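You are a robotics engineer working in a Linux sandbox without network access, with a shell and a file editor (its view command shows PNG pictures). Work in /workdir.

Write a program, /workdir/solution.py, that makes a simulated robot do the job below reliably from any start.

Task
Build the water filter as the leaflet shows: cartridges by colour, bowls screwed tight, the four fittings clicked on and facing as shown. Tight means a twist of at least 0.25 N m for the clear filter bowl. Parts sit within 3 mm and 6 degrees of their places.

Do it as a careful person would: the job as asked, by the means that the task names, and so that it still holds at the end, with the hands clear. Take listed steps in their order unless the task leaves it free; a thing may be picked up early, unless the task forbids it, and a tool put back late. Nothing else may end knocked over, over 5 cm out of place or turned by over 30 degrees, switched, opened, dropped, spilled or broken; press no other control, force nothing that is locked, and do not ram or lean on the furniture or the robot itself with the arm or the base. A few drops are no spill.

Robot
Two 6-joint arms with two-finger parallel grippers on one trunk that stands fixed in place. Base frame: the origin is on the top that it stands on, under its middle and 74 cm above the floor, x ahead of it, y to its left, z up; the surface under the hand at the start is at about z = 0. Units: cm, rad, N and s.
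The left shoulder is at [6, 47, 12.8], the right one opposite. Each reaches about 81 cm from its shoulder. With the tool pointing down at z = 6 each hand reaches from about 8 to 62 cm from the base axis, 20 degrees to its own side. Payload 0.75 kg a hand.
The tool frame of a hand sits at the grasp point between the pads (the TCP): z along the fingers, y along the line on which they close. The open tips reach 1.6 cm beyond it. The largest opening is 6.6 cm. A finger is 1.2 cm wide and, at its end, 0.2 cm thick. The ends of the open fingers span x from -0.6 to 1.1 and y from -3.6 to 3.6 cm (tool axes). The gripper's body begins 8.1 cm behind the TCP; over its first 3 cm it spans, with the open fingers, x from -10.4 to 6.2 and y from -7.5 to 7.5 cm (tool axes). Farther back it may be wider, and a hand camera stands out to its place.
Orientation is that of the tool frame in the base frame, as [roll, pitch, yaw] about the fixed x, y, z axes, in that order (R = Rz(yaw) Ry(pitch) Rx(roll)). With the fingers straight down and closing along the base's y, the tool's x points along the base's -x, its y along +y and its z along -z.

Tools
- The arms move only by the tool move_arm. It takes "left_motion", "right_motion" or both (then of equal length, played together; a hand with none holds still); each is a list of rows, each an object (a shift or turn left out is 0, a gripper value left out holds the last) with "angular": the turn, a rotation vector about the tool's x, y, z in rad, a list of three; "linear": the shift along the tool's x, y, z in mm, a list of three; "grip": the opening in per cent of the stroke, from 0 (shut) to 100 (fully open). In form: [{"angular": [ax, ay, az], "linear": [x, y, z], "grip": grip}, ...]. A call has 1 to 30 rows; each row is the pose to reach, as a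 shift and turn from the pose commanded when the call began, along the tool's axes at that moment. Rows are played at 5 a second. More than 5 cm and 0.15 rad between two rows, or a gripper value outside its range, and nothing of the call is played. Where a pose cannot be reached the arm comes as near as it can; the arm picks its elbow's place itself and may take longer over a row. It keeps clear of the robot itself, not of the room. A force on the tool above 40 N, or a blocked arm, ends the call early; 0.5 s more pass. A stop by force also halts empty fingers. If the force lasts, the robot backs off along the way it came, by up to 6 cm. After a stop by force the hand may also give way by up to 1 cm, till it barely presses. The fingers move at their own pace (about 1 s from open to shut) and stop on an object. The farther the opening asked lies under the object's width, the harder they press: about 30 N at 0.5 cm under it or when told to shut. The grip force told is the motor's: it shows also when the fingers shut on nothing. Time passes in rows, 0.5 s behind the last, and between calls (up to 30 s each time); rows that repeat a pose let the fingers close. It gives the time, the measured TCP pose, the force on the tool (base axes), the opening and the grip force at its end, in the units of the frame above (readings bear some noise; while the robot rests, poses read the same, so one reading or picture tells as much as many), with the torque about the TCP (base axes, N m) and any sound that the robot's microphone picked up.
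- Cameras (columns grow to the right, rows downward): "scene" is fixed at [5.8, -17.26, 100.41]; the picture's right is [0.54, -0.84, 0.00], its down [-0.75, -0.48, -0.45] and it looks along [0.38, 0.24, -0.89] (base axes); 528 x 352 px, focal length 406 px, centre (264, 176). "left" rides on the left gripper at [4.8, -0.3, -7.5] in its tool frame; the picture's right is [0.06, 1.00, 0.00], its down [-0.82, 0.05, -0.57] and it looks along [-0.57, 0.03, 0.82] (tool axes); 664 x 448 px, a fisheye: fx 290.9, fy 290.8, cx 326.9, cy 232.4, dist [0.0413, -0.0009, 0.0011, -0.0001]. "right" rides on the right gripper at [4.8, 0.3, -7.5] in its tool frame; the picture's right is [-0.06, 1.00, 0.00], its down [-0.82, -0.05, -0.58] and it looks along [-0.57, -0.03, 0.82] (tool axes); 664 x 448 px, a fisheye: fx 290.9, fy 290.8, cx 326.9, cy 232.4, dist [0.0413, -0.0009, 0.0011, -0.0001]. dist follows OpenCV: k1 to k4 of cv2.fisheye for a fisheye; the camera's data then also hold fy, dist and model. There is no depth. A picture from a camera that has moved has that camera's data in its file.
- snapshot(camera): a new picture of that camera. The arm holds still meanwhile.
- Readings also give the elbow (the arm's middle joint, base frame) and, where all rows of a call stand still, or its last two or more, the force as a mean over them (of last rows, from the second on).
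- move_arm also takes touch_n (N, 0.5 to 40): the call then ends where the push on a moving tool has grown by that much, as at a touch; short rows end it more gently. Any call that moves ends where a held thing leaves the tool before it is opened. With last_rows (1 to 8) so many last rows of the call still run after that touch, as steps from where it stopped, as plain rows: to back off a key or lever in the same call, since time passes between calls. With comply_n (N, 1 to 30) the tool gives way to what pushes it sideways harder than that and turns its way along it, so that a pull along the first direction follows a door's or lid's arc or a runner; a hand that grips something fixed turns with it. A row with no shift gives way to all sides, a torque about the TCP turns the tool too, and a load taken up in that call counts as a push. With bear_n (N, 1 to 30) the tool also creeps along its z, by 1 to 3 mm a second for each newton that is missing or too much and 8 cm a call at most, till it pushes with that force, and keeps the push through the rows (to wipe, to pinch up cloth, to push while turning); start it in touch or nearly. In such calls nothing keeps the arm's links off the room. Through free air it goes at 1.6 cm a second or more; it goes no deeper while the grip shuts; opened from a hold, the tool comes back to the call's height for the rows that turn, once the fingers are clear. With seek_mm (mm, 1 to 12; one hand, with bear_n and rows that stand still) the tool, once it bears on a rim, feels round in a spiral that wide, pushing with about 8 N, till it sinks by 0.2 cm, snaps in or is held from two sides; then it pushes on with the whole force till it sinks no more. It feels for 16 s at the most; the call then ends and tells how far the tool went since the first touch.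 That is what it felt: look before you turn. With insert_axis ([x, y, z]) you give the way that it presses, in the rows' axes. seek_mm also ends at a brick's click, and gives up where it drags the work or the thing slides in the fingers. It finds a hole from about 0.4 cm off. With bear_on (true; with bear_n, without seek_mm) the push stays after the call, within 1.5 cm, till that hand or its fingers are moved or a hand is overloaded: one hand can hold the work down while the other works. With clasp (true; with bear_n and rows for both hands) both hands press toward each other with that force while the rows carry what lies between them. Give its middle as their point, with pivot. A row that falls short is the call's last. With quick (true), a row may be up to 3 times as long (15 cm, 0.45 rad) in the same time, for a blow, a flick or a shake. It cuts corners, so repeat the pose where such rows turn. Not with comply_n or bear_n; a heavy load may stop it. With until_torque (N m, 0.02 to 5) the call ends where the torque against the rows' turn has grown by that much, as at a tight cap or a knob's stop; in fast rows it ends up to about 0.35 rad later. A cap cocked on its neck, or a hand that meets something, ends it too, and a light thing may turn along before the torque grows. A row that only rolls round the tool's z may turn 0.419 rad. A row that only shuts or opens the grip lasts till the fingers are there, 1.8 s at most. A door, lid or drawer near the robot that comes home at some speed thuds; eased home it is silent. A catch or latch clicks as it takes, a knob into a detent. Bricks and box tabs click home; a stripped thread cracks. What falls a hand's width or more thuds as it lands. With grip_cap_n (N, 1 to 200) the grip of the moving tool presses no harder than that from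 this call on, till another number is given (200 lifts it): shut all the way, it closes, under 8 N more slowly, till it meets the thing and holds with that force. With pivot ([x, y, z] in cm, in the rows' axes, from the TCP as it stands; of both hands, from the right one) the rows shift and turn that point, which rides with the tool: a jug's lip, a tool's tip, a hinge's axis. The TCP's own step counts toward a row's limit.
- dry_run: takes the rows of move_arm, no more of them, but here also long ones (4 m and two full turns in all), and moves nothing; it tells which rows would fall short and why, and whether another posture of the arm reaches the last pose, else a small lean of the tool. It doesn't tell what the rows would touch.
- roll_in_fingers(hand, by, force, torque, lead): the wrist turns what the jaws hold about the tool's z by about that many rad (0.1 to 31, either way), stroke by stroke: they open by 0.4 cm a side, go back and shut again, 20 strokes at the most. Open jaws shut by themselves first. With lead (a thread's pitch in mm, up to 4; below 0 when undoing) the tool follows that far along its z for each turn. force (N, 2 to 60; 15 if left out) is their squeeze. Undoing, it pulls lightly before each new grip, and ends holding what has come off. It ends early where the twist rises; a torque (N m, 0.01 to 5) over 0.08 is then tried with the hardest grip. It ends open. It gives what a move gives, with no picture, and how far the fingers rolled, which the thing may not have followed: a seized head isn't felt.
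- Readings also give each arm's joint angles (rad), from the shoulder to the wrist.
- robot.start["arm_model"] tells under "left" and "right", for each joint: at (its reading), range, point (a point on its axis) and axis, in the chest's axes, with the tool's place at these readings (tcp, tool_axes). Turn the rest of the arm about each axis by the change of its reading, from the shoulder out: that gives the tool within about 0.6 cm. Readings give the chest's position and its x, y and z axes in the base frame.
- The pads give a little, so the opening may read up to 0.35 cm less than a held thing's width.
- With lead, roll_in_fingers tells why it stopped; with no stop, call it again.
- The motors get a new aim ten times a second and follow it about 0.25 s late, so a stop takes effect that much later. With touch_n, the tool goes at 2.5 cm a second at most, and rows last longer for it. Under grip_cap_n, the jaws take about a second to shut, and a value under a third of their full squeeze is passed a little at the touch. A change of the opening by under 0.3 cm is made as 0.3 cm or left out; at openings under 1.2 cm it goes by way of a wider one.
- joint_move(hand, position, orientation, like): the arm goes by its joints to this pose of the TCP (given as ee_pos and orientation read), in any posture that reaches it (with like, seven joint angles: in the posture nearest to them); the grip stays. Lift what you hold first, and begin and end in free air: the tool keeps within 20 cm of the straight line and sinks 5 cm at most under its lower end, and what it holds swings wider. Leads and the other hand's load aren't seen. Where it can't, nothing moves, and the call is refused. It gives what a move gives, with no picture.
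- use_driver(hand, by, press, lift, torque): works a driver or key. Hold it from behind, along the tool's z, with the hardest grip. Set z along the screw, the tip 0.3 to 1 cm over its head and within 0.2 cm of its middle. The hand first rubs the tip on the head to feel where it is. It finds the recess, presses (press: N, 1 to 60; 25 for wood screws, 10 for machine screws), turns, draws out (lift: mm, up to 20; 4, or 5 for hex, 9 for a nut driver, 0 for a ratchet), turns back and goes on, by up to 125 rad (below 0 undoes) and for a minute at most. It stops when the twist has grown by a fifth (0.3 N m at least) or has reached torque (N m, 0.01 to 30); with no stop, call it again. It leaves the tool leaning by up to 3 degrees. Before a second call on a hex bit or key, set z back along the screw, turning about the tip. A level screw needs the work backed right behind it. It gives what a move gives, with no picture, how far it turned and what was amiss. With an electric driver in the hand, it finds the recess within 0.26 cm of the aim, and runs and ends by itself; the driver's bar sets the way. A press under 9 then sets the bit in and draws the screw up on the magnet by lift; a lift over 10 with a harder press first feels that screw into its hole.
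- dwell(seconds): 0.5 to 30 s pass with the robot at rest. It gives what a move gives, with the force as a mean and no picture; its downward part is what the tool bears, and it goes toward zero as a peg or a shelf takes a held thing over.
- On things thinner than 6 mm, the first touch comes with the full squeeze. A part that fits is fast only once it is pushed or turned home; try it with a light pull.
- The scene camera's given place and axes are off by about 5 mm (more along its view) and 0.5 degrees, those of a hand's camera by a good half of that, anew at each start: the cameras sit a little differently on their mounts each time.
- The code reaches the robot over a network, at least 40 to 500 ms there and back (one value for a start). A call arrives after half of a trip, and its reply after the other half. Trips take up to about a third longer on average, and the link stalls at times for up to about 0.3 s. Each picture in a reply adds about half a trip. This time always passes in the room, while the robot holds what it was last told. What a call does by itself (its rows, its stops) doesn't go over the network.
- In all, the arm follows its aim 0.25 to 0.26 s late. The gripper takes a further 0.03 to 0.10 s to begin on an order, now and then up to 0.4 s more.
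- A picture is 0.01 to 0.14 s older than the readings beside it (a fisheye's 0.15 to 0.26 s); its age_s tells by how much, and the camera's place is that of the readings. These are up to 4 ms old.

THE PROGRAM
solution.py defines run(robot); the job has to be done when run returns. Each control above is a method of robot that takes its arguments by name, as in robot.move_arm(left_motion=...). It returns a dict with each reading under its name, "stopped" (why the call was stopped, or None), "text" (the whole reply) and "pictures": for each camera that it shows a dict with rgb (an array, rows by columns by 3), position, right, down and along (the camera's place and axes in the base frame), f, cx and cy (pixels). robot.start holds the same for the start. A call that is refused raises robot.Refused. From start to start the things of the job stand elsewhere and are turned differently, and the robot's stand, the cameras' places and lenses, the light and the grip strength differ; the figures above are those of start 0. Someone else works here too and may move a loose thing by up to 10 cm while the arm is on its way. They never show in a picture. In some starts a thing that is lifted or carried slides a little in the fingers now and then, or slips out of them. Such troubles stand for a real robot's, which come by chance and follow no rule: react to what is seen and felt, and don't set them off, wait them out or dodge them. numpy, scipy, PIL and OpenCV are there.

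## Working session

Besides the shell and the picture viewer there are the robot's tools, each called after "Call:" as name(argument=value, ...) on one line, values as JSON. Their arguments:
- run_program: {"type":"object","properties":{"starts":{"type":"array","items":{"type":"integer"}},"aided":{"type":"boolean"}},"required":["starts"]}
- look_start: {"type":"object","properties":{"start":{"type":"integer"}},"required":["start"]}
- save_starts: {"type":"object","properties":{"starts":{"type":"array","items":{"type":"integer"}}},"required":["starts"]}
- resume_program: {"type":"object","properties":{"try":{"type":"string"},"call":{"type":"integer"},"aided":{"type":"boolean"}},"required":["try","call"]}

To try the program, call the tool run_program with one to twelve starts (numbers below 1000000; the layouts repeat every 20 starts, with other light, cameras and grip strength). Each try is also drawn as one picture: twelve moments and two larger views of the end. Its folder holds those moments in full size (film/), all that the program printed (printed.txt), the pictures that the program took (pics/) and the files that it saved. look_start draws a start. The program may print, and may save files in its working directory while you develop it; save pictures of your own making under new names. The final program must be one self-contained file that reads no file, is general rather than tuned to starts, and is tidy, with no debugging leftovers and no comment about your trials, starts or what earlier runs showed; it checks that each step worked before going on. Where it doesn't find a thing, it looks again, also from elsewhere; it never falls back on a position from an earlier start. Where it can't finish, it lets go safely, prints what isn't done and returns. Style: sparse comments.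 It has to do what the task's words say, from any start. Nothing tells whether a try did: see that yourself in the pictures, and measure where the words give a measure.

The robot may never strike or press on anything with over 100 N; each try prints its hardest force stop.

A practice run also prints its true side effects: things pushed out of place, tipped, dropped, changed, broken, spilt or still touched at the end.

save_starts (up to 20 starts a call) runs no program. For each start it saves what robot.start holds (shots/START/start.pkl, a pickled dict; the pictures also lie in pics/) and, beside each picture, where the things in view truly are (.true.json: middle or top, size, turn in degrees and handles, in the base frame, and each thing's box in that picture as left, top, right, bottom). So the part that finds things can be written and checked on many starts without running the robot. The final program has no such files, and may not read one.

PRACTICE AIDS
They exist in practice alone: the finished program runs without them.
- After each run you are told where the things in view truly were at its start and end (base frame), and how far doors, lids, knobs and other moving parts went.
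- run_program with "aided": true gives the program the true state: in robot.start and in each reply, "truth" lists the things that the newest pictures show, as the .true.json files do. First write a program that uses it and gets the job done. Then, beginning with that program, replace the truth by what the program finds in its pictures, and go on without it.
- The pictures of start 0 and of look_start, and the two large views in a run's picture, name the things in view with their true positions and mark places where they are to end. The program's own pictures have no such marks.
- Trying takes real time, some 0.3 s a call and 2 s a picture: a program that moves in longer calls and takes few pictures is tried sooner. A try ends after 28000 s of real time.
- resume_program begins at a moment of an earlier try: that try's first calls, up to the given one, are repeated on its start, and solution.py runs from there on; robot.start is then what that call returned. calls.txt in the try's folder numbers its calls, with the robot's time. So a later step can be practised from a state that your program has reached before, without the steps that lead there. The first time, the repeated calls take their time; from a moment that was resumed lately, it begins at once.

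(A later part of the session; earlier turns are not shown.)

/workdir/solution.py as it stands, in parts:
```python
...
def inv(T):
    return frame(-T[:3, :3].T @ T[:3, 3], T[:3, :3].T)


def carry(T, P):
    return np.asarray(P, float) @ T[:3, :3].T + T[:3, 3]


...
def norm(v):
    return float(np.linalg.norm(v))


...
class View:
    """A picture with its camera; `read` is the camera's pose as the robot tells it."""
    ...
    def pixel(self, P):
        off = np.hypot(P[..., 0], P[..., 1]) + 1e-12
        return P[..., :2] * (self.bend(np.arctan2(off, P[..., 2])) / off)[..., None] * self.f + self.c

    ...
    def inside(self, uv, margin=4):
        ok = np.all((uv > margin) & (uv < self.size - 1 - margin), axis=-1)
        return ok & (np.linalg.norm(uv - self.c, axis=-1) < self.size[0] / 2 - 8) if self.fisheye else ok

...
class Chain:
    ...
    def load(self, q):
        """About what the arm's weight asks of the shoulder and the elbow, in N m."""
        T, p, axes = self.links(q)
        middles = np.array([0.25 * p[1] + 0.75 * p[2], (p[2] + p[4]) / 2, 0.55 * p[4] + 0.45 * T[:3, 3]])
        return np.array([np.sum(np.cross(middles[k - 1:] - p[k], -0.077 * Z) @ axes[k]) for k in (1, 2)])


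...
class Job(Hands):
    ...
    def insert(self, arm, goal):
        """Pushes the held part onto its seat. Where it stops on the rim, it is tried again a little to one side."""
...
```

Call:
run_program(starts=[44,45,46,47,48,49,50,51,52,53,54,55])

```text
start 44: the program ran to its end; ended at 1586 s after 859 calls; force stops 0; side effects: none; picture: runs/050_start44/film.png
truly, at the start (base frame, cm): water filter base middle [39.9, 0.3, 3.3], turned -92.0 degrees; red seal ring middle [28.1, 34.2, 2.0], turned -92.0 degrees; yellow filter cartridge middle [44.3, 26.1, 4.9], turned -92.0 degrees; blue end plug middle [36.6, 33.9, 2.3], turned -92.0 degrees; red seal ring middle [27.8, 26.7, 2.0], turned -92.0 degrees; black filter cartridge middle [44.6, 33.6, 4.9], turned -92.0 degrees; blue end plug middle [36.3, 26.4, 2.3], turned -92.0 degrees; red seal ring middle [27.5, 19.2, 2.0], turned -92.0 degrees; green filter cartridge middle [44.0, 18.6, 4.9], turned -92.0 degrees; blue end plug middle [36.0, 18.9, 2.3], turned -92.0 degrees; clear filter bowl middle [42.2, -19.8, 5.8], turned -92.0 degrees; clear filter bowl middle [41.9, -29.8, 5.8], turned -92.0 degrees; clear filter bowl middle [32.7, -33.0, 5.8], turned -92.0 degrees; grey inlet elbow middle [27.2, 9.5, 2.6], turned -92.0 degrees; filter gauge middle [26.9, -0.3, 3.7], turned -92.0 degrees; red filter lever middle [26.7, -8.8, 2.5], turned -92.0 degrees
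truly, at the end (base frame, cm): water filter base middle [39.9, 0.2, 3.3], turned -92.0 degrees; red seal ring middle [42.6, 8.7, 3.8], turned -94.0 degrees; yellow filter cartridge middle [42.6, 8.7, 7.5], turned -97.0 degrees; blue end plug middle [42.6, 8.7, 11.6], turned -103.0 degrees; black filter cartridge middle [42.2, 0.2, 7.5], turned -124.0 degrees; blue end plug middle [42.3, 0.1, 11.6], turned -122.0 degrees; red seal ring middle [41.9, -8.5, 3.8], turned -134.0 degrees; green filter cartridge middle [41.9, -8.4, 7.5], turned -143.0 degrees; blue end plug middle [41.9, -8.5, 11.6], turned -132.0 degrees; clear filter bowl middle [42.6, 8.7, 8.8], turned 74.0 degrees; clear filter bowl middle [42.3, 0.1, 8.8], turned 106.0 degrees; clear filter bowl middle [41.9, -8.5, 8.8], turned 67.0 degrees; grey inlet elbow middle [35.9, 12.8, 5.2], turned -93.0 degrees; filter gauge middle [35.6, 4.7, 6.3], turned -92.0 degrees; red filter lever middle [34.1, -3.9, 5.1], turned -92.0 degrees; filter spout middle [32.6, -11.1, 9.2], turned -93.0 degrees
Trying again: the seal ring left the fingers.
Trying again: the bowl left the fingers.

start 45: the program ran to its end; ended at 1885 s after 843 calls; force stops 0; side effects: none; picture: runs/050_start45/film.png
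truly, at the start (base frame, cm): water filter base middle [35.9, -3.4, 3.3], turned -89.0 degrees; red seal ring middle [22.0, 29.7, 2.0], turned -89.0 degrees; yellow filter cartridge middle [38.7, 22.6, 4.9], turned -89.0 degrees; blue end plug middle [30.5, 29.9, 2.3], turned -89.0 degrees; red seal ring middle [22.2, 22.2, 2.0], turned -89.0 degrees; black filter cartridge middle [38.5, 30.1, 4.9], turned -89.0 degrees; blue end plug middle [30.7, 22.4, 2.3], turned -89.0 degrees; red seal ring middle [22.4, 14.7, 2.0], turned -89.0 degrees; green filter cartridge middle [38.9, 15.1, 4.9], turned -89.0 degrees; blue end plug middle [30.9, 14.9, 2.3], turned -89.0 degrees; clear filter bowl middle [39.4, -23.4, 5.8], turned -89.0 degrees; clear filter bowl middle [39.6, -33.4, 5.8], turned -89.0 degrees; clear filter bowl middle [30.7, -37.1, 5.8], turned -89.0 degrees; grey inlet elbow middle [22.7, 5.0, 2.6], turned -89.0 degrees; filter gauge middle [22.9, -4.8, 3.7], turned -89.0 degrees; red filter lever middle [23.2, -13.3, 2.5], turned -89.0 degrees
truly, at the end (base frame, cm): water filter base middle [35.8, -3.4, 3.3], turned -89.0 degrees; red seal ring middle [38.0, 5.3, 3.8], turned -91.0 degrees; yellow filter cartridge middle [38.0, 5.3, 7.5], turned -100.0 degrees; blue end plug middle [38.0, 5.2, 11.6], turned -99.0 degrees; black filter cartridge middle [38.2, -3.3, 7.5], turned -128.0 degrees; blue end plug middle [38.2, -3.3, 11.6], turned -129.0 degrees; red seal ring middle [38.5, -12.0, 3.8], turned -167.0 degrees; green filter cartridge middle [38.4, -11.9, 7.5], turned -138.0 degrees; blue end plug middle [38.4, -11.9, 11.6], turned -123.0 degrees; clear filter bowl middle [38.0, 5.2, 8.8], turned 54.0 degrees; clear filter bowl middle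 [38.2, -3.4, 8.8], turned 69.0 degrees; clear filter bowl middle [38.4, -12.0, 8.8], turned 106.0 degrees; grey inlet elbow middle [31.1, 8.9, 5.2], turned -89.0 degrees; filter gauge middle [31.3, 0.8, 6.3], turned -88.0 degrees; red filter lever middle [30.3, -7.9, 5.1], turned -89.0 degrees; filter spout middle [29.3, -15.1, 9.2], turned -90.0 degrees
Trying again: the seal ring left the fingers.
Trying again: the seal ring is not seen in the hand.
Trying again: the bowl is not where it was.

start 46: the program ran to its end; ended at 1525 s after 836 calls; force stops 0; side effects: none; picture: runs/050_start46/film.png
truly, at the start (base frame, cm): water filter base middle [39.8, -0.4, 3.3], turned -91.0 degrees; red seal ring middle [27.7, 33.5, 2.0], turned -91.0 degrees; yellow filter cartridge middle [44.0, 25.5, 4.9], turned -91.0 degrees; blue end plug middle [36.2, 33.2, 2.3], turned -91.0 degrees; red seal ring middle [27.5, 26.0, 2.0], turned -91.0 degrees; black filter cartridge middle [44.2, 33.0, 4.9], turned -91.0 degrees; blue end plug middle [36.0, 25.7, 2.3], turned -91.0 degrees; red seal ring middle [27.3, 18.5, 2.0], turned -91.0 degrees; green filter cartridge middle [43.8, 18.0, 4.9], turned -91.0 degrees; blue end plug middle [35.8, 18.2, 2.3], turned -91.0 degrees; clear filter bowl middle [42.3, -20.4, 5.8], turned -91.0 degrees; clear filter bowl middle [42.1, -30.4, 5.8], turned -91.0 degrees; clear filter bowl middle [33.0, -33.7, 5.8], turned -91.0 degrees; grey inlet elbow middle [27.1, 8.8, 2.6], turned -91.0 degrees; filter gauge middle [26.8, -1.0, 3.7], turned -91.0 degrees; red filter lever middle [26.7, -9.5, 2.5], turned -91.0 degrees
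truly, at the end (base frame, cm): water filter base middle [39.7, -0.5, 3.3], turned -92.0 degrees; red seal ring middle [42.4, 8.1, 3.8], turned -94.0 degrees; yellow filter cartridge middle [42.4, 8.0, 7.5], turned -86.0 degrees; blue end plug middle [42.4, 8.0, 11.7], turned -102.0 degrees; black filter cartridge middle [42.1, -0.5, 7.5], turned -120.0 degrees; blue end plug middle [42.1, -0.5, 11.6], turned -118.0 degrees; red seal ring middle [41.8, -9.2, 3.8], turned -135.0 degrees; green filter cartridge middle [41.8, -9.1, 7.5], turned -130.0 degrees; blue end plug middle [41.8, -9.1, 11.6], turned -132.0 degrees; clear filter bowl middle [42.4, 8.0, 8.8], turned 72.0 degrees; clear filter bowl middle [42.1, -0.5, 8.8], turned 149.0 degrees; clear filter bowl middle [41.8, -9.1, 8.8], turned 97.0 degrees; grey inlet elbow middle [35.8, 12.1, 5.2], turned -92.0 degrees; filter gauge middle [35.5, 4.0, 6.3], turned -92.0 degrees; red filter lever middle [34.0, -4.6, 5.1], turned -92.0 degrees; filter spout middle [32.5, -11.8, 9.2], turned -92.0 degrees

start 47: the program ran to its end; ended at 1536 s after 814 calls; force stops 0; side effects: none; picture: runs/050_start47/film.png
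truly, at the start (base frame, cm): water filter base middle [34.7, -3.4, 3.3], turned -88.0 degrees; red seal ring middle [20.8, 29.7, 2.0], turned -88.0 degrees; yellow filter cartridge middle [37.5, 22.7, 4.9], turned -88.0 degrees; blue end plug middle [29.3, 29.9, 2.3], turned -88.0 degrees; red seal ring middle [21.0, 22.2, 2.0], turned -88.0 degrees; black filter cartridge middle [37.3, 30.2, 4.9], turned -88.0 degrees; blue end plug middle [29.5, 22.4, 2.3], turned -88.0 degrees; red seal ring middle [21.2, 14.7, 2.0], turned -88.0 degrees; green filter cartridge middle [37.7, 15.2, 4.9], turned -88.0 degrees; blue end plug middle [29.7, 14.9, 2.3], turned -88.0 degrees; clear filter bowl middle [38.3, -23.3, 5.8], turned -88.0 degrees; clear filter bowl middle [38.6, -33.3, 5.8], turned -88.0 degrees; clear filter bowl middle [29.7, -37.1, 5.8], turned -88.0 degrees; grey inlet elbow middle [21.5, 5.0, 2.6], turned -88.0 degrees; filter gauge middle [21.8, -4.8, 3.7], turned -88.0 degrees; red filter lever middle [22.1, -13.3, 2.5], turned -88.0 degrees
truly, at the end (base frame, cm): water filter base middle [34.7, -3.4, 3.3], turned -88.0 degrees; red seal ring middle [36.9, 5.3, 3.8], turned -90.0 degrees; yellow filter cartridge middle [36.9, 5.2, 7.5], turned -98.0 degrees; blue end plug middle [36.9, 5.2, 11.6], turned -109.0 degrees; black filter cartridge middle [37.1, -3.3, 7.5], turned -143.0 degrees; blue end plug middle [37.1, -3.3, 11.6], turned -128.0 degrees; red seal ring middle [37.3, -12.0, 3.8], turned -140.0 degrees; green filter cartridge middle [37.4, -11.9, 7.5], turned -138.0 degrees; blue end plug middle [37.4, -11.9, 11.6], turned -136.0 degrees; clear filter bowl middle [36.9, 5.2, 8.8], turned 56.0 degrees; clear filter bowl middle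 [37.1, -3.4, 8.8], turned 111.0 degrees; clear filter bowl middle [37.4, -12.0, 8.8], turned 125.0 degrees; grey inlet elbow middle [30.0, 8.8, 5.2], turned -89.0 degrees; filter gauge middle [30.2, 0.7, 6.3], turned -88.0 degrees; red filter lever middle [29.3, -7.9, 5.1], turned -88.0 degrees; filter spout middle [28.2, -15.2, 9.2], turned -90.0 degrees
Trying again: the bowl is not where it was.

start 48: the program ran to its end; ended at 1787 s after 796 calls; force stops 0; side effects: none; picture: runs/050_start48/film.png
truly, at the start (base frame, cm): water filter base middle [35.0, -4.5, 3.3], turned -88.0 degrees; red seal ring middle [21.1, 28.6, 2.0], turned -88.0 degrees; yellow filter cartridge middle [37.8, 21.6, 4.9], turned -88.0 degrees; blue end plug middle [29.6, 28.9, 2.3], turned -88.0 degrees; red seal ring middle [21.3, 21.1, 2.0], turned -88.0 degrees; black filter cartridge middle [37.6, 29.1, 4.9], turned -88.0 degrees; blue end plug middle [29.8, 21.4, 2.3], turned -88.0 degrees; red seal ring middle [21.5, 13.6, 2.0], turned -88.0 degrees; green filter cartridge middle [38.0, 14.1, 4.9], turned -88.0 degrees; blue end plug middle [30.0, 13.9, 2.3], turned -88.0 degrees; clear filter bowl middle [38.6, -24.4, 5.8], turned -88.0 degrees; clear filter bowl middle [38.8, -34.4, 5.8], turned -88.0 degrees; clear filter bowl middle [29.9, -38.2, 5.8], turned -88.0 degrees; grey inlet elbow middle [21.8, 3.9, 2.6], turned -88.0 degrees; filter gauge middle [22.1, -5.9, 3.7], turned -88.0 degrees; red filter lever middle [22.4, -14.4, 2.5], turned -88.0 degrees
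truly, at the end (base frame, cm): water filter base middle [35.0, -4.6, 3.3], turned -89.0 degrees; red seal ring middle [37.2, 4.1, 3.8], turned -89.0 degrees; yellow filter cartridge middle [37.2, 4.0, 7.5], turned -96.0 degrees; blue end plug middle [37.2, 4.0, 11.6], turned -109.0 degrees; black filter cartridge middle [37.4, -4.5, 7.5], turned -139.0 degrees; blue end plug middle [37.4, -4.6, 11.6], turned -130.0 degrees; red seal ring middle [37.6, -13.1, 3.8], turned -152.0 degrees; green filter cartridge middle [37.5, -13.1, 7.5], turned -149.0 degrees; blue end plug middle [37.5, -13.1, 11.6], turned -138.0 degrees; clear filter bowl middle [37.2, 4.0, 8.8], turned 32.0 degrees; clear filter bowl middle [37.4, -4.6, 8.8], turned 111.0 degrees; clear filter bowl middle [37.6, -13.2, 8.8], turned 124.0 degrees; grey inlet elbow middle [30.3, 7.7, 5.2], turned -90.0 degrees; filter gauge middle [30.5, -0.4, 6.3], turned -89.0 degrees; red filter lever middle [29.5, -9.0, 5.1], turned -90.0 degrees; filter spout middle [28.4, -16.3, 9.2], turned -90.0 degrees
Trying again: the bowl is not where it was.

start 49: the program ran to its end; ended at 1452 s after 802 calls; force stops 0; side effects: none; picture: runs/050_start49/film.png
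truly, at the start (base frame, cm): water filter base middle [31.4, 0.5, 3.3], turned -89.0 degrees; red seal ring middle [18.1, 33.8, 2.0], turned -89.0 degrees; yellow filter cartridge middle [34.6, 26.5, 4.9], turned -89.0 degrees; blue end plug middle [26.6, 33.9, 2.3], turned -89.0 degrees; red seal ring middle [18.1, 26.3, 2.0], turned -89.0 degrees; black filter cartridge middle [34.6, 34.0, 4.9], turned -89.0 degrees; blue end plug middle [26.6, 26.4, 2.3], turned -89.0 degrees; red seal ring middle [18.2, 18.8, 2.0], turned -89.0 degrees; green filter cartridge middle [34.7, 19.0, 4.9], turned -89.0 degrees; blue end plug middle [26.7, 18.9, 2.3], turned -89.0 degrees; clear filter bowl middle [34.6, -19.5, 5.8], turned -89.0 degrees; clear filter bowl middle [34.8, -29.5, 5.8], turned -89.0 degrees; clear filter bowl middle [25.8, -33.1, 5.8], turned -89.0 degrees; grey inlet elbow middle [18.3, 9.1, 2.6], turned -89.0 degrees; filter gauge middle [18.4, -0.7, 3.7], turned -89.0 degrees; red filter lever middle [18.6, -9.2, 2.5], turned -89.0 degrees
truly, at the end (base frame, cm): water filter base middle [31.3, 0.6, 3.3], turned -89.0 degrees; red seal ring middle [33.6, 9.2, 3.8], turned 68.0 degrees; yellow filter cartridge middle [33.6, 9.3, 7.5], turned -90.0 degrees; blue end plug middle [33.5, 9.3, 11.6], turned -89.0 degrees; black filter cartridge middle [33.7, 0.7, 7.5], turned -107.0 degrees; blue end plug middle [33.7, 0.7, 11.6], turned -129.0 degrees; red seal ring middle [33.9, -7.9, 3.8], turned -128.0 degrees; green filter cartridge middle [33.9, -7.9, 7.5], turned -139.0 degrees; blue end plug middle [33.9, -7.8, 11.6], turned -139.0 degrees; clear filter bowl middle [33.5, 9.3, 8.8], turned 92.0 degrees; clear filter bowl middle [33.7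, 0.7, 8.8], turned 102.0 degrees; clear filter bowl middle [33.9, -7.9, 8.8], turned 111.0 degrees; grey inlet elbow middle [26.7, 12.9, 5.2], turned -89.0 degrees; filter gauge middle [26.8, 4.8, 6.3], turned -89.0 degrees; red filter lever middle [25.8, -3.8, 5.1], turned -89.0 degrees; filter spout middle [24.7, -11.1, 9.2], turned -89.0 degrees

start 50: the program ran to its end; ended at 1551 s after 847 calls; force stops 0; side effects: none; picture: runs/050_start50/film.png
truly, at the start (base frame, cm): water filter base middle [39.5, 1.4, 3.3], turned -91.0 degrees; red seal ring middle [27.2, 35.2, 2.0], turned -91.0 degrees; yellow filter cartridge middle [43.6, 27.3, 4.9], turned -91.0 degrees; blue end plug middle [35.7, 35.0, 2.3], turned -91.0 degrees; red seal ring middle [27.1, 27.7, 2.0], turned -91.0 degrees; black filter cartridge middle [43.7, 34.8, 4.9], turned -91.0 degrees; blue end plug middle [35.6, 27.5, 2.3], turned -91.0 degrees; red seal ring middle [26.9, 20.2, 2.0], turned -91.0 degrees; green filter cartridge middle [43.4, 19.8, 4.9], turned -91.0 degrees; blue end plug middle [35.4, 20.0, 2.3], turned -91.0 degrees; clear filter bowl middle [42.1, -18.6, 5.8], turned -91.0 degrees; clear filter bowl middle [41.9, -28.6, 5.8], turned -91.0 degrees; clear filter bowl middle [32.8, -31.9, 5.8], turned -91.0 degrees; grey inlet elbow middle [26.7, 10.5, 2.6], turned -91.0 degrees; filter gauge middle [26.5, 0.7, 3.7], turned -91.0 degrees; red filter lever middle [26.4, -7.8, 2.5], turned -91.0 degrees
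truly, at the end (base frame, cm): water filter base middle [39.5, 1.4, 3.3], turned -91.0 degrees; red seal ring middle [42.2, 10.0, 3.8], turned -93.0 degrees; yellow filter cartridge middle [42.1, 10.0, 7.5], turned -90.0 degrees; blue end plug middle [42.1, 10.0, 11.6], turned -91.0 degrees; black filter cartridge middle [41.9, 1.4, 7.5], turned -122.0 degrees; blue end plug middle [41.9, 1.4, 11.6], turned -131.0 degrees; red seal ring middle [41.7, -7.2, 3.8], turned -123.0 degrees; green filter cartridge middle [41.7, -7.2, 7.5], turned -142.0 degrees; blue end plug middle [41.7, -7.1, 11.6], turned -130.0 degrees; clear filter bowl middle [42.1, 10.0, 8.8], turned 89.0 degrees; clear filter bowl middle [41.9, 1.4, 8.8], turned 69.0 degrees; clear filter bowl middle [41.7, -7.2, 8.8], turned 91.0 degrees; grey inlet elbow middle [35.4, 13.9, 5.2], turned -93.0 degrees; filter gauge middle [35.2, 5.8, 6.3], turned -93.0 degrees; red filter lever middle [33.8, -2.7, 5.1], turned -92.0 degrees; filter spout middle [32.4, -9.9, 9.2], turned -93.0 degrees

start 51: the program ran to its end; ended at 1814 s after 813 calls; force stops 0; side effects: none; picture: runs/050_start51/film.png
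truly, at the start (base frame, cm): water filter base middle [39.4, -2.5, 3.3], turned -88.0 degrees; red seal ring middle [25.5, 30.6, 2.0], turned -88.0 degrees; yellow filter cartridge middle [42.2, 23.6, 4.9], turned -88.0 degrees; blue end plug middle [34.0, 30.9, 2.3], turned -88.0 degrees; red seal ring middle [25.7, 23.1, 2.0], turned -88.0 degrees; black filter cartridge middle [42.0, 31.1, 4.9], turned -88.0 degrees; blue end plug middle [34.2, 23.4, 2.3], turned -88.0 degrees; red seal ring middle [25.9, 15.6, 2.0], turned -88.0 degrees; green filter cartridge middle [42.4, 16.1, 4.9], turned -88.0 degrees; blue end plug middle [34.4, 15.9, 2.3], turned -88.0 degrees; clear filter bowl middle [43.0, -22.4, 5.8], turned -88.0 degrees; clear filter bowl middle [43.2, -32.4, 5.8], turned -88.0 degrees; clear filter bowl middle [34.3, -36.2, 5.8], turned -88.0 degrees; grey inlet elbow middle [26.2, 5.9, 2.6], turned -88.0 degrees; filter gauge middle [26.4, -3.9, 3.7], turned -88.0 degrees; red filter lever middle [26.8, -12.4, 2.5], turned -88.0 degrees
truly, at the end (base frame, cm): water filter base middle [39.4, -2.5, 3.3], turned -89.0 degrees; red seal ring middle [41.6, 6.1, 3.8], turned -90.0 degrees; yellow filter cartridge middle [41.6, 6.2, 7.5], turned -98.0 degrees; blue end plug middle [41.6, 6.2, 11.6], turned -108.0 degrees; black filter cartridge middle [41.7, -2.5, 7.6], turned -128.0 degrees; blue end plug middle [41.6, -2.6, 11.7], turned -117.0 degrees; red seal ring middle [42.0, -11.1, 3.8], turned -156.0 degrees; green filter cartridge middle [42.0, -11.0, 7.5], turned -141.0 degrees; blue end plug middle [41.9, -10.9, 11.6], turned -139.0 degrees; clear filter bowl middle [41.6, 6.2, 8.8], turned 61.0 degrees; clear filter bowl middle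 [41.8, -2.4, 8.8], turned 117.0 degrees; clear filter bowl middle [42.0, -11.0, 8.8], turned 100.0 degrees; grey inlet elbow middle [34.7, 9.8, 5.2], turned -86.0 degrees; filter gauge middle [34.9, 1.7, 6.3], turned -89.0 degrees; red filter lever middle [33.9, -6.9, 5.1], turned -87.0 degrees; filter spout middle [32.8, -14.2, 9.2], turned -89.0 degrees

start 52: the program ran to its end; ended at 1544 s after 794 calls; force stops 0; side effects: none; picture: runs/050_start52/film.png
truly, at the start (base frame, cm): water filter base middle [35.9, -3.9, 3.3], turned -88.0 degrees; red seal ring middle [22.0, 29.3, 2.0], turned -88.0 degrees; yellow filter cartridge middle [38.7, 22.2, 4.9], turned -88.0 degrees; blue end plug middle [30.5, 29.5, 2.3], turned -88.0 degrees; red seal ring middle [22.2, 21.8, 2.0], turned -88.0 degrees; black filter cartridge middle [38.5, 29.7, 4.9], turned -88.0 degrees; blue end plug middle [30.7, 22.0, 2.3], turned -88.0 degrees; red seal ring middle [22.4, 14.3, 2.0], turned -88.0 degrees; green filter cartridge middle [38.9, 14.7, 4.9], turned -88.0 degrees; blue end plug middle [30.9, 14.5, 2.3], turned -88.0 degrees; clear filter bowl middle [39.4, -23.8, 5.8], turned -88.0 degrees; clear filter bowl middle [39.7, -33.8, 5.8], turned -88.0 degrees; clear filter bowl middle [30.7, -37.5, 5.8], turned -88.0 degrees; grey inlet elbow middle [22.6, 4.6, 2.6], turned -88.0 degrees; filter gauge middle [22.9, -5.2, 3.7], turned -88.0 degrees; red filter lever middle [23.2, -13.7, 2.5], turned -88.0 degrees
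truly, at the end (base frame, cm): water filter base middle [35.9, -3.8, 3.3], turned -89.0 degrees; red seal ring middle [38.1, 4.9, 3.8], turned -92.0 degrees; yellow filter cartridge middle [38.1, 4.9, 7.5], turned -98.0 degrees; blue end plug middle [38.0, 4.9, 11.6], turned -98.0 degrees; black filter cartridge middle [38.3, -3.7, 7.5], turned -130.0 degrees; blue end plug middle [38.3, -3.8, 11.6], turned -129.0 degrees; red seal ring middle [38.4, -12.3, 3.8], turned -142.0 degrees; green filter cartridge middle [38.4, -12.3, 7.5], turned -144.0 degrees; blue end plug middle [38.4, -12.3, 11.6], turned -140.0 degrees; clear filter bowl middle [38.1, 4.8, 8.8], turned 46.0 degrees; clear filter bowl middle [38.3, -3.8, 8.8], turned 126.0 degrees; clear filter bowl middle [38.5, -12.4, 8.8], turned 110.0 degrees; grey inlet elbow middle [31.2, 8.5, 5.2], turned -88.0 degrees; filter gauge middle [31.4, 0.4, 6.3], turned -90.0 degrees; red filter lever middle [30.4, -8.3, 5.1], turned -89.0 degrees; filter spout middle [29.3, -15.5, 9.2], turned -91.0 degrees
Trying again: the bowl left the fingers.
Trying again: the bowl is not where it was.

start 53: the program ran to its end; ended at 1448 s after 761 calls; force stops 0; side effects: none; picture: runs/050_start53/film.png
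truly, at the start (base frame, cm): water filter base middle [31.6, 1.0, 3.3], turned -90.0 degrees; red seal ring middle [18.5, 34.5, 2.0], turned -90.0 degrees; yellow filter cartridge middle [35.0, 27.0, 4.9], turned -90.0 degrees; blue end plug middle [27.0, 34.5, 2.3], turned -90.0 degrees; red seal ring middle [18.5, 27.0, 2.0], turned -90.0 degrees; black filter cartridge middle [35.0, 34.5, 4.9], turned -90.0 degrees; blue end plug middle [27.0, 27.0, 2.3], turned -90.0 degrees; red seal ring middle [18.6, 19.5, 2.0], turned -90.0 degrees; green filter cartridge middle [35.1, 19.5, 4.9], turned -90.0 degrees; blue end plug middle [27.1, 19.5, 2.3], turned -90.0 degrees; clear filter bowl middle [34.6, -19.0, 5.8], turned -90.0 degrees; clear filter bowl middle [34.6, -29.0, 5.8], turned -90.0 degrees; clear filter bowl middle [25.6, -32.5, 5.8], turned -90.0 degrees; grey inlet elbow middle [18.6, 9.8, 2.6], turned -90.0 degrees; filter gauge middle [18.6, 0.0, 3.7], turned -90.0 degrees; red filter lever middle [18.7, -8.5, 2.5], turned -90.0 degrees
truly, at the end (base frame, cm): water filter base middle [31.5, 1.0, 3.3], turned -90.0 degrees; red seal ring middle [33.9, 9.7, 3.8], turned -39.0 degrees; yellow filter cartridge middle [33.9, 9.7, 7.5], turned -91.0 degrees; blue end plug middle [33.9, 9.6, 11.6], turned -91.0 degrees; black filter cartridge middle [33.9, 1.1, 7.5], turned -118.0 degrees; blue end plug middle [33.9, 1.0, 11.6], turned -111.0 degrees; red seal ring middle [33.9, -7.6, 3.8], turned -121.0 degrees; green filter cartridge middle [33.9, -7.6, 7.5], turned -146.0 degrees; blue end plug middle [33.9, -7.5, 11.6], turned -140.0 degrees; clear filter bowl middle [33.9, 9.6, 8.8], turned 85.0 degrees; clear filter bowl middle [33.9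, 1.0, 8.8], turned 135.0 degrees; clear filter bowl middle [33.9, -7.6, 8.8], turned 109.0 degrees; grey inlet elbow middle [27.1, 13.4, 5.2], turned -90.0 degrees; filter gauge middle [27.1, 5.3, 6.3], turned -90.0 degrees; red filter lever middle [25.9, -3.3, 5.1], turned -90.0 degrees; filter spout middle [24.7, -10.7, 9.2], turned -87.0 degrees
Trying again: the bowl is not where it was.

start 54: the program ran to its end; ended at 1579 s after 810 calls; force stops 0; side effects: none; picture: runs/050_start54/film.png
truly, at the start (base frame, cm): water filter base middle [39.2, -2.4, 3.3], turned -93.0 degrees; red seal ring middle [28.0, 31.7, 2.0], turned -93.0 degrees; yellow filter cartridge middle [44.1, 23.4, 4.9], turned -93.0 degrees; blue end plug middle [36.5, 31.3, 2.3], turned -93.0 degrees; red seal ring middle [27.6, 24.3, 2.0], turned -93.0 degrees; black filter cartridge middle [44.5, 30.9, 4.9], turned -93.0 degrees; blue end plug middle [36.1, 23.8, 2.3], turned -93.0 degrees; red seal ring middle [27.2, 16.8, 2.0], turned -93.0 degrees; green filter cartridge middle [43.7, 15.9, 4.9], turned -93.0 degrees; blue end plug middle [35.7, 16.3, 2.3], turned -93.0 degrees; clear filter bowl middle [41.1, -22.5, 5.8], turned -93.0 degrees; clear filter bowl middle [40.6, -32.5, 5.8], turned -93.0 degrees; clear filter bowl middle [31.4, -35.5, 5.8], turned -93.0 degrees; grey inlet elbow middle [26.7, 7.1, 2.6], turned -93.0 degrees; filter gauge middle [26.2, -2.7, 3.7], turned -93.0 degrees; red filter lever middle [25.8, -11.2, 2.5], turned -93.0 degrees
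truly, at the end (base frame, cm): water filter base middle [39.1, -2.3, 3.3], turned -93.0 degrees; red seal ring middle [42.0, 6.2, 3.8], turned -94.0 degrees; yellow filter cartridge middle [41.9, 6.2, 7.5], turned -100.0 degrees; blue end plug middle [41.9, 6.2, 11.6], turned -113.0 degrees; black filter cartridge middle [41.5, -2.4, 7.5], turned -129.0 degrees; blue end plug middle [41.5, -2.4, 11.6], turned -110.0 degrees; red seal ring middle [41.0, -11.0, 3.8], turned -118.0 degrees; green filter cartridge middle [41.1, -11.0, 7.5], turned -142.0 degrees; blue end plug middle [41.0, -11.0, 11.6], turned -143.0 degrees; clear filter bowl middle [41.9, 6.1, 8.8], turned 75.0 degrees; clear filter bowl middle [41.5, -2.4, 8.8], turned 108.0 degrees; clear filter bowl middle [41.1, -11.0, 8.8], turned 94.0 degrees; grey inlet elbow middle [35.3, 10.3, 5.2], turned -92.0 degrees; filter gauge middle [34.9, 2.2, 6.3], turned -91.0 degrees; red filter lever middle [33.3, -6.4, 5.1], turned -93.0 degrees; filter spout middle [31.7, -13.6, 9.2], turned -93.0 degrees
Trying again: the seal ring left the fingers.
Trying again: the bowl is not where it was.

start 55: the program ran to its end; ended at 1566 s after 824 calls; force stops 0; side effects: none; picture: runs/050_start55/film.png
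truly, at the start (base frame, cm): water filter base middle [35.2, -3.8, 3.3], turned -87.0 degrees; red seal ring middle [20.7, 29.1, 2.0], turned -87.0 degrees; yellow filter cartridge middle [37.5, 22.3, 4.9], turned -87.0 degrees; blue end plug middle [29.2, 29.4, 2.3], turned -87.0 degrees; red seal ring middle [21.0, 21.6, 2.0], turned -87.0 degrees; black filter cartridge middle [37.2, 29.8, 4.9], turned -87.0 degrees; blue end plug middle [29.5, 22.0, 2.3], turned -87.0 degrees; red seal ring middle [21.4, 14.1, 2.0], turned -87.0 degrees; green filter cartridge middle [37.8, 14.8, 4.9], turned -87.0 degrees; blue end plug middle [29.8, 14.5, 2.3], turned -87.0 degrees; clear filter bowl middle [39.1, -23.7, 5.8], turned -87.0 degrees; clear filter bowl middle [39.5, -33.7, 5.8], turned -87.0 degrees; clear filter bowl middle [30.7, -37.6, 5.8], turned -87.0 degrees; grey inlet elbow middle [21.8, 4.4, 2.6], turned -87.0 degrees; filter gauge middle [22.2, -5.4, 3.7], turned -87.0 degrees; red filter lever middle [22.7, -13.9, 2.5], turned -87.0 degrees
truly, at the end (base frame, cm): water filter base middle [35.2, -3.8, 3.3], turned -87.0 degrees; red seal ring middle [37.1, 4.8, 3.8], turned -88.0 degrees; yellow filter cartridge middle [37.2, 4.9, 7.5], turned -93.0 degrees; blue end plug middle [37.2, 4.9, 11.6], turned -107.0 degrees; black filter cartridge middle [37.6, -3.7, 7.5], turned -128.0 degrees; blue end plug middle [37.6, -3.6, 11.6], turned -127.0 degrees; red seal ring middle [37.9, -12.3, 3.8], turned -142.0 degrees; green filter cartridge middle [38.0, -12.2, 7.5], turned -143.0 degrees; blue end plug middle [38.0, -12.2, 11.6], turned -137.0 degrees; clear filter bowl middle [37.2, 4.9, 8.8], turned 141.0 degrees; clear filter bowl middle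 [37.6, -3.7, 8.8], turned 111.0 degrees; clear filter bowl middle [38.0, -12.3, 8.8], turned 124.0 degrees; grey inlet elbow middle [30.2, 8.4, 5.2], turned -87.0 degrees; filter gauge middle [30.6, 0.3, 6.3], turned -88.0 degrees; red filter lever middle [29.8, -8.4, 5.1], turned -85.0 degrees; filter spout middle [28.9, -15.7, 9.2], turned -88.0 degrees
```

```bash
cd /workdir; cmp solution.py v/solution_050.py && echo "solution.py == run 050 build"; ls runs/050_start44 runs/050_start44/film; for s in $(seq 44 55); do echo "== $s: $(ls runs/050_start$s/pics/*.png | wc -l) pics; $(cat runs/050_start$s/printed.txt | tr '\n' ' ')"; done; head -20 runs/050_start44/calls.txt; tail -5 runs/050_start44/calls.txt
```

```text
solution.py == run 050 build
runs/050_start44:
calls.txt
film
film.png
pics
printed.txt
solution.py

runs/050_start44/film:
00_0s.png
01_31s.png
02_91s.png
03_172s.png
04_248s.png
05_356s.png
06_552s.png
07_773s.png
08_956s.png
09_1121s.png
10_1391s.png
11_1586s.png
== 44: 217 pics; Trying again: the seal ring left the fingers. Trying again: the bowl left the fingers. 
== 45: 222 pics; Trying again: the seal ring left the fingers. Trying again: the seal ring is not seen in the hand. Trying again: the bowl is not where it was. 
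== 46: 215 pics; 
== 47: 209 pics; Trying again: the bowl is not where it was. 
== 48: 210 pics; Trying again: the bowl is not where it was. 
== 49: 205 pics; 
== 50: 216 pics; 
== 51: 212 pics; 
== 52: 209 pics; Trying again: the bowl left the fingers. Trying again: the bowl is not where it was. 
== 53: 207 pics; Trying again: the bowl is not where it was. 
== 54: 213 pics; Trying again: the seal ring left the fingers. Trying again: the bowl is not where it was. 
== 55: 209 pics; 
1 0.8 s joint_move
2 4.5 s move_arm
3 5.3 s joint_move
4 10.6 s move_arm
5 10.7 s snapshot
6 17.4 s move_arm
7 17.5 s snapshot
8 19.3 s move_arm
9 19.4 s snapshot
10 23.4 s move_arm
11 23.6 s snapshot
12 27.2 s move_arm
13 27.3 s snapshot
14 31.1 s move_arm
15 31.2 s snapshot
16 38.1 s move_arm
17 40.1 s move_arm
18 40.2 s snapshot
19 43.0 s move_arm
20 43.2 s snapshot
855 1575.2 s move_arm
856 1575.3 s snapshot
857 1577.1 s move_arm
858 1583.8 s move_arm
859 1585.7 s move_arm
```

View /workdir/runs/050_start45/film.png

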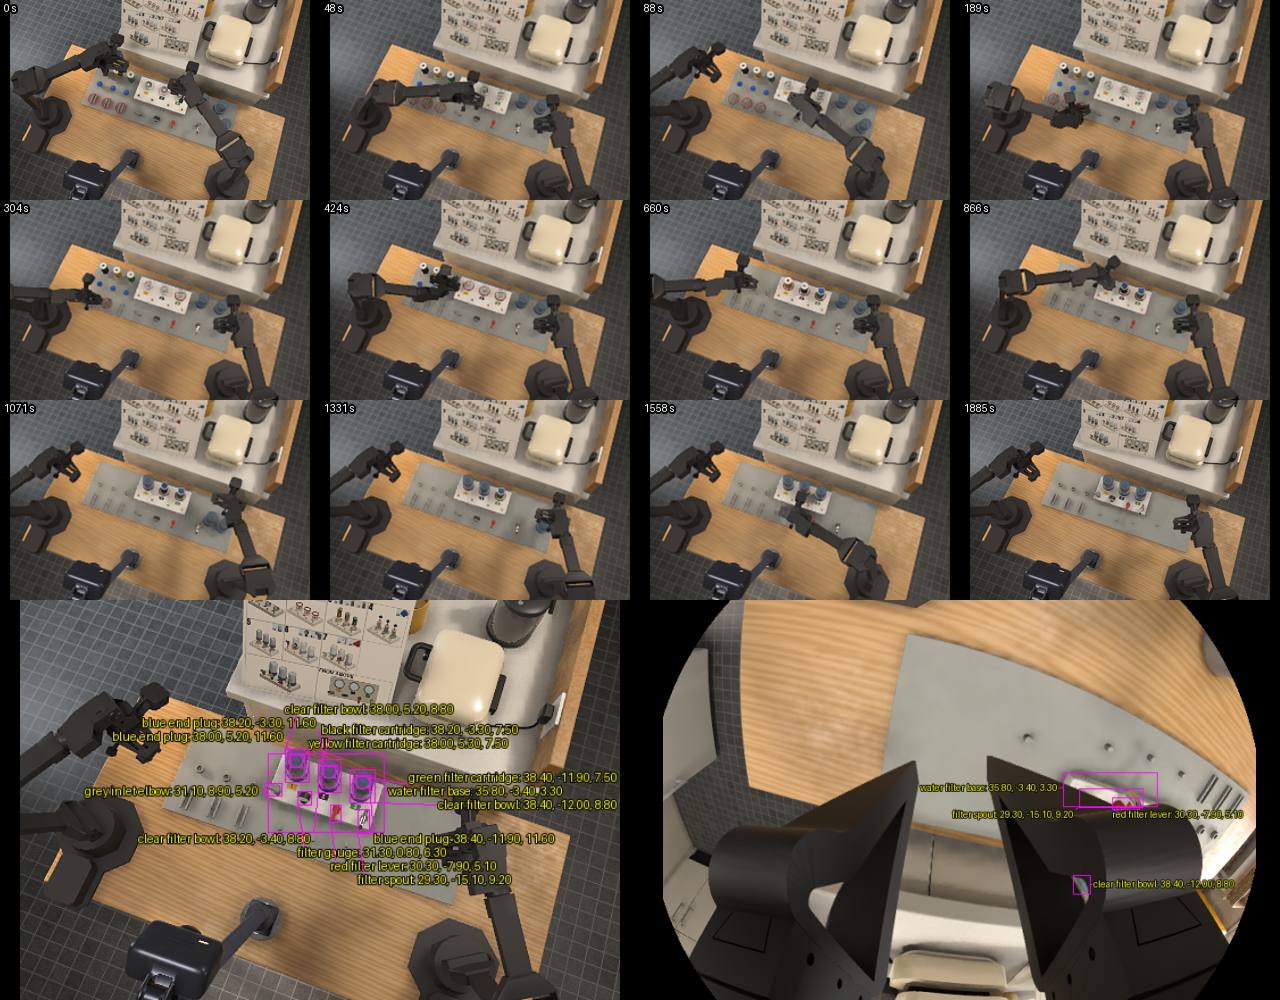

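```bash
cd /workdir; cat > /tmp/mid.py <<'EOF'
import glob, json, numpy as np, cv2, sys
sys.path.insert(0,'/workdir')
import solution as S
MID={44:(42.3,0.1),45:(38.2,-3.4),46:(42.1,-0.5),47:(37.1,-3.4),48:(37.4,-4.6),49:(33.7,0.7),50:(41.9,1.4),51:(41.8,-2.4),52:(38.3,-3.8),53:(33.9,1.0),54:(41.5,-2.4),55:(37.6,-3.7)}
tiles=[]
for s,(x,y) in MID.items():
    best=None
    for f in sorted(glob.glob(f'runs/050_start{s}/pics/*.png'))[45:130]:
        if 'scene' in f: continue
        d=json.load(open(f[:-4]+'.json')); im=cv2.imread(f); d['rgb']=im[...,::-1]
        v=S.View(d); c=S.carry(S.inv(v.read),(x,y,3.8)); uv=v.pixel(c)
        if not v.inside(uv,60) or S.norm(c)>26: continue
        r=int(5.2*291/S.norm(c)); u,w=uv.astype(int)
        pad=cv2.copyMakeBorder(im,200,200,200,200,cv2.BORDER_CONSTANT); crop=cv2.resize(pad[w+200-r:w+200+r,u+200-r:u+200+r],(330,330),interpolation=cv2.INTER_CUBIC)
        l=np.log(crop.astype(float)+12); red=((l[...,2]-l[...,:2].max(2))>0.6)[40:-40,40:-40].mean()
        if best is None or red>best[0]: best=red,crop,f
    t=best[1].copy(); cv2.putText(t,f"{s} {best[2].split('/')[-1][:-4]}",(4,18),0,0.6,(0,255,255),2); tiles.append(t)
cv2.imwrite('v/a.png',np.vstack([np.hstack(tiles[k:k+4]) for k in (0,4,8)]))
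EOF
python3 /tmp/mid.py
```

```text
(no output)
```

View /workdir/v/a.png

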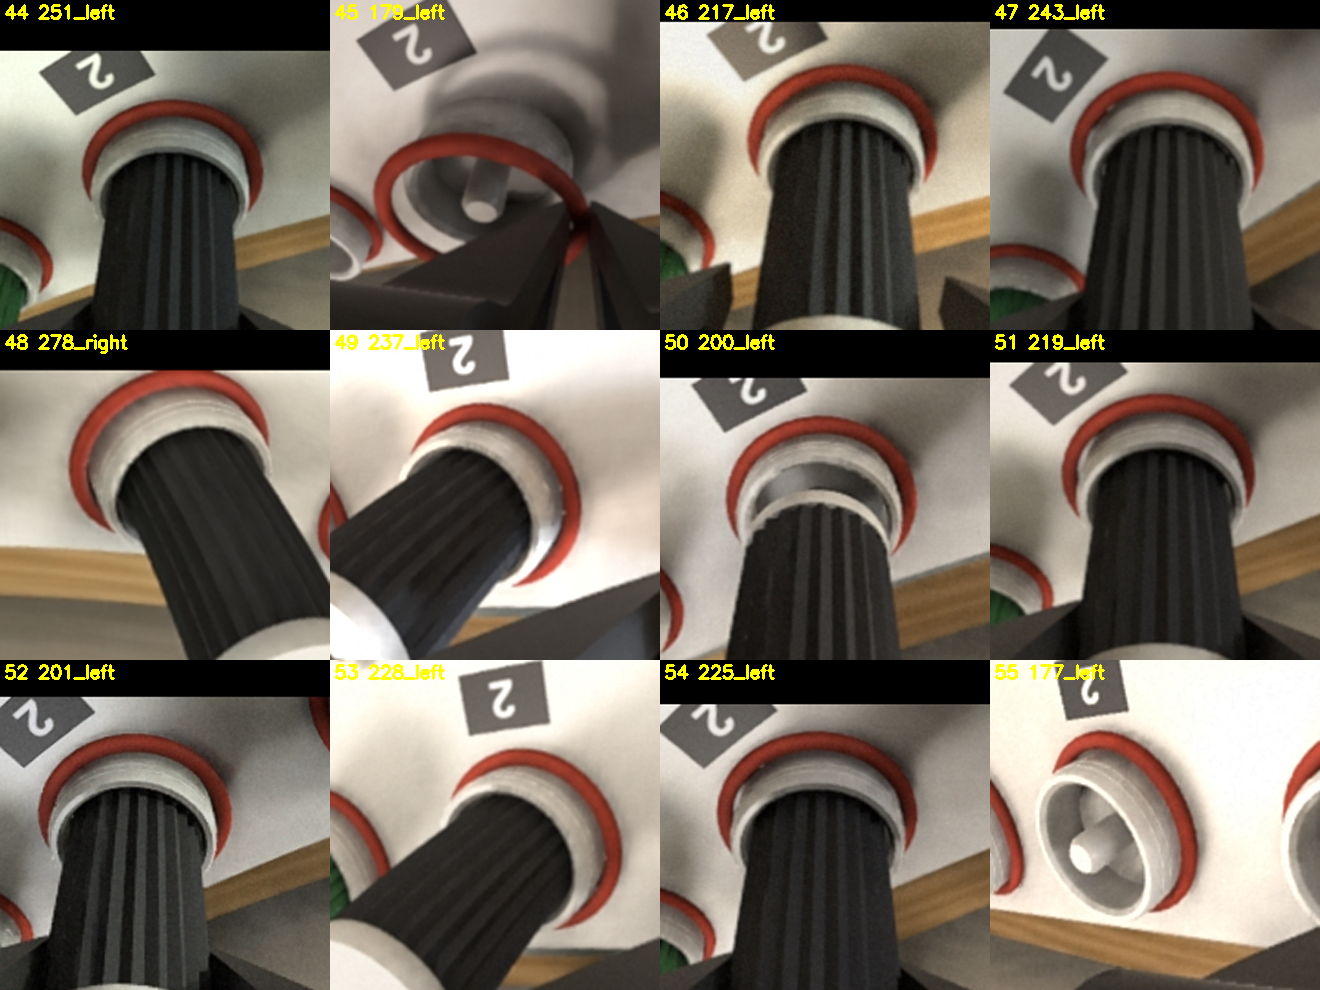

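```bash
cd /workdir; cat > /tmp/chk.py <<'EOF'
import numpy as np
# base x,y,yaw | ring1, ring3 | cartridges | plugs | bowls | elbow, gauge, lever, spout (x,y,yaw)
D={
44:"39.9 .2 -92|42.6 8.7 41.9 -8.5|42.6 8.7 42.2 .2 41.9 -8.4|42.6 8.7 42.3 .1 41.9 -8.5|42.6 8.7 42.3 .1 41.9 -8.5|35.9 12.8 -93 35.6 4.7 -92 34.1 -3.9 -92 32.6 -11.1 -93",
45:"35.8 -3.4 -89|38 5.3 38.5 -12|38 5.3 38.2 -3.3 38.4 -11.9|38 5.2 38.2 -3.3 38.4 -11.9|38 5.2 38.2 -3.4 38.4 -12|31.1 8.9 -89 31.3 .8 -88 30.3 -7.9 -89 29.3 -15.1 -90",
46:"39.7 -.5 -92|42.4 8.1 41.8 -9.2|42.4 8 42.1 -.5 41.8 -9.1|42.4 8 42.1 -.5 41.8 -9.1|42.4 8 42.1 -.5 41.8 -9.1|35.8 12.1 -92 35.5 4 -92 34 -4.6 -92 32.5 -11.8 -92",
47:"34.7 -3.4 -88|36.9 5.3 37.3 -12|36.9 5.2 37.1 -3.3 37.4 -11.9|36.9 5.2 37.1 -3.3 37.4 -11.9|36.9 5.2 37.1 -3.4 37.4 -12|30 8.8 -89 30.2 .7 -88 29.3 -7.9 -88 28.2 -15.2 -90",
48:"35 -4.6 -89|37.2 4.1 37.6 -13.1|37.2 4 37.4 -4.5 37.5 -13.1|37.2 4 37.4 -4.6 37.5 -13.1|37.2 4 37.4 -4.6 37.6 -13.2|30.3 7.7 -90 30.5 -.4 -89 29.5 -9 -90 28.4 -16.3 -90",
49:"31.3 .6 -89|33.6 9.2 33.9 -7.9|33.6 9.3 33.7 .7 33.9 -7.9|33.5 9.3 33.7 .7 33.9 -7.8|33.5 9.3 33.7 .7 33.9 -7.9|26.7 12.9 -89 26.8 4.8 -89 25.8 -3.8 -89 24.7 -11.1 -89",
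50:"39.5 1.4 -91|42.2 10 41.7 -7.2|42.1 10 41.9 1.4 41.7 -7.2|42.1 10 41.9 1.4 41.7 -7.1|42.1 10 41.9 1.4 41.7 -7.2|35.4 13.9 -93 35.2 5.8 -93 33.8 -2.7 -92 32.4 -9.9 -93",
51:"39.4 -2.5 -89|41.6 6.1 42 -11.1|41.6 6.2 41.7 -2.5 42 -11|41.6 6.2 41.6 -2.6 41.9 -10.9|41.6 6.2 41.8 -2.4 42 -11|34.7 9.8 -86 34.9 1.7 -89 33.9 -6.9 -87 32.8 -14.2 -89",
52:"35.9 -3.8 -89|38.1 4.9 38.4 -12.3|38.1 4.9 38.3 -3.7 38.4 -12.3|38 4.9 38.3 -3.8 38.4 -12.3|38.1 4.8 38.3 -3.8 38.5 -12.4|31.2 8.5 -88 31.4 .4 -90 30.4 -8.3 -89 29.3 -15.5 -91",
53:"31.5 1 -90|33.9 9.7 33.9 -7.6|33.9 9.7 33.9 1.1 33.9 -7.6|33.9 9.6 33.9 1 33.9 -7.5|33.9 9.6 33.9 1 33.9 -7.6|27.1 13.4 -90 27.1 5.3 -90 25.9 -3.3 -90 24.7 -10.7 -87",
54:"39.1 -2.3 -93|42 6.2 41 -11|41.9 6.2 41.5 -2.4 41.1 -11|41.9 6.2 41.5 -2.4 41 -11|41.9 6.1 41.5 -2.4 41.1 -11|35.3 10.3 -92 34.9 2.2 -91 33.3 -6.4 -93 31.7 -13.6 -93",
55:"35.2 -3.8 -87|37.1 4.8 37.9 -12.3|37.2 4.9 37.6 -3.7 38 -12.2|37.2 4.9 37.6 -3.6 38 -12.2|37.2 4.9 37.6 -3.7 38 -12.3|30.2 8.4 -87 30.6 .3 -88 29.8 -8.4 -85 28.9 -15.7 -88"}
for s,t in D.items():
    b,r,c,p,w,f=[np.array(x.split(),float) for x in t.split('|')]
    r,c,p,w=[x.reshape(-1,2) for x in (r,c,p,w)]; f=f.reshape(4,3)
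    a=-np.arctan2(*(w[0]-w[2])); R=np.array([[np.cos(a),-np.sin(a)],[np.sin(a),np.cos(a)]])
    sock=b[:2]+np.array([[2.4,8.6],[2.4,0],[2.4,-8.6]])@R.T
    e=lambda x,k=slice(None): np.linalg.norm(x-sock[k],axis=1).max()
    yaw=f[:,2]-b[2]; pins=np.array([[-4.41,11.6],[-4.41,4.3],[-4.41,-4.3],[-4.41,-11.6]]); mid=np.array([[0,.8],[0,0],[-1.22,0],[-2.36,0]])
    want=np.array([b[:2]+R@pin+np.array([[np.cos(g),-np.sin(g)],[np.sin(g),np.cos(g)]])@m for pin,m,g in zip(pins,mid,np.radians(f[:,2]+90))])
    print(s,f'ring {e(r,[0,2]):.2f} cartridge {e(c):.2f} plug {e(p):.2f} bowl {e(w):.2f} fittings {np.linalg.norm(f[:,:2]-want,axis=1).max():.2f} cm; facing',yaw)
EOF
python3 /tmp/chk.py; ls runs/050_start45/pics/*.png | sed -n 40,100p | xargs -n1 basename | tr '\n' ' '; cat dev/pm.py
```

```text
44 ring 0.05 cartridge 0.14 plug 0.05 bowl 0.05 fittings 0.11 cm; facing [-1.  0.  0. -1.]
45 ring 0.12 cartridge 0.05 plug 0.05 bowl 0.06 fittings 0.08 cm; facing [ 0.  1.  0. -1.]
46 ring 0.09 cartridge 0.08 plug 0.08 bowl 0.08 fittings 0.09 cm; facing [0. 0. 0. 0.]
47 ring 0.09 cartridge 0.08 plug 0.08 bowl 0.09 fittings 0.11 cm; facing [-1.  0.  0. -2.]
48 ring 0.05 cartridge 0.11 plug 0.11 bowl 0.06 fittings 0.10 cm; facing [-1.  0. -1. -1.]
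49 ring 0.11 cartridge 0.11 plug 0.14 bowl 0.05 fittings 0.11 cm; facing [0. 0. 0. 0.]
50 ring 0.12 cartridge 0.06 plug 0.15 bowl 0.06 fittings 0.10 cm; facing [-2. -2. -1. -2.]
51 ring 0.06 cartridge 0.11 plug 0.25 bowl 0.05 fittings 0.11 cm; facing [3. 0. 2. 0.]
52 ring 0.11 cartridge 0.11 plug 0.11 bowl 0.06 fittings 0.11 cm; facing [ 1. -1.  0. -2.]
53 ring 0.10 cartridge 0.10 plug 0.10 bowl 0.00 fittings 0.04 cm; facing [0. 0. 0. 3.]
54 ring 0.10 cartridge 0.02 plug 0.10 bowl 0.08 fittings 0.10 cm; facing [1. 2. 0. 0.]
55 ring 0.14 cartridge 0.08 plug 0.09 bowl 0.02 fittings 0.08 cm; facing [ 0. -1.  2. -1.]
154_left.png 157_left.png 161_left.png 165_left.png 172_left.png 176_left.png 179_left.png 181_left.png 187_left.png 189_left.png 194_left.png 198_left.png 203_left.png 205_left.png 209_left.png 212_left.png 217_left.png 220_left.png 227_left.png 229_left.png 231_left.png 233_left.png 235_left.png 241_left.png 243_left.png 248_left.png 251_left.png 257_left.png 263_left.png 265_left.png 267_left.png 269_left.png 271_left.png 276_left.png 278_left.png 283_left.png 286_left.png 290_left.png 292_left.png 294_left.png 296_left.png 298_left.png 300_left.png 305_left.png 307_left.png 313_left.png 316_left.png 320_left.png 322_left.png 325_left.png 327_left.png 329_left.png 334_left.png 336_left.png 341_left.png 345_left.png 351_left.png 355_left.png 357_left.png 359_left.png 361_left.png import sys, glob, cv2, numpy as np
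run=sys.argv[1]; ns=[a for a in sys.argv[2:] if a.isdigit()]
s=float(next((a[2:] for a in sys.argv if a.startswith('s=')),0.6)); c=int(next((a[2:] for a in sys.argv if a.startswith('c=')),4))
ims=[]
for n in ns:
    f=glob.glob(f'runs/{run}/pics/{int(n):03d}_*.png')[0]; im=cv2.resize(cv2.imread(f),(int(664*s),int(448*s)),interpolation=cv2.INTER_AREA)
    cv2.putText(im,n,(4,16),0,0.6,(0,255,255),2); ims.append(im)
while len(ims)%c: ims.append(ims[0]*0)
cv2.imwrite('v/a.png',np.vstack([np.hstack(ims[i:i+c]) for i in range(0,len(ims),c)]))
```

```bash
cd /workdir; ls runs/050_start45/pics/*.png | sed -n 14,40p | xargs -n1 basename | tr '\n' ' '; python3 dev/pm.py 050_start45 154 157 161 165 172 179 187 194 203 212 227 257 276 286 298 320 s=0.55 c=4
```

```text
037_right.png 039_right.png 042_right.png 045_right.png 049_right.png 052_right.png 054_right.png 057_right.png 063_left.png 065_left.png 077_left.png 080_left.png 084_left.png 088_left.png 096_left.png 101_left.png 105_left.png 113_right.png 120_right.png 126_left.png 129_left.png 134_left.png 135_left.png 137_left.png 142_left.png 147_left.png 154_left.png 
```

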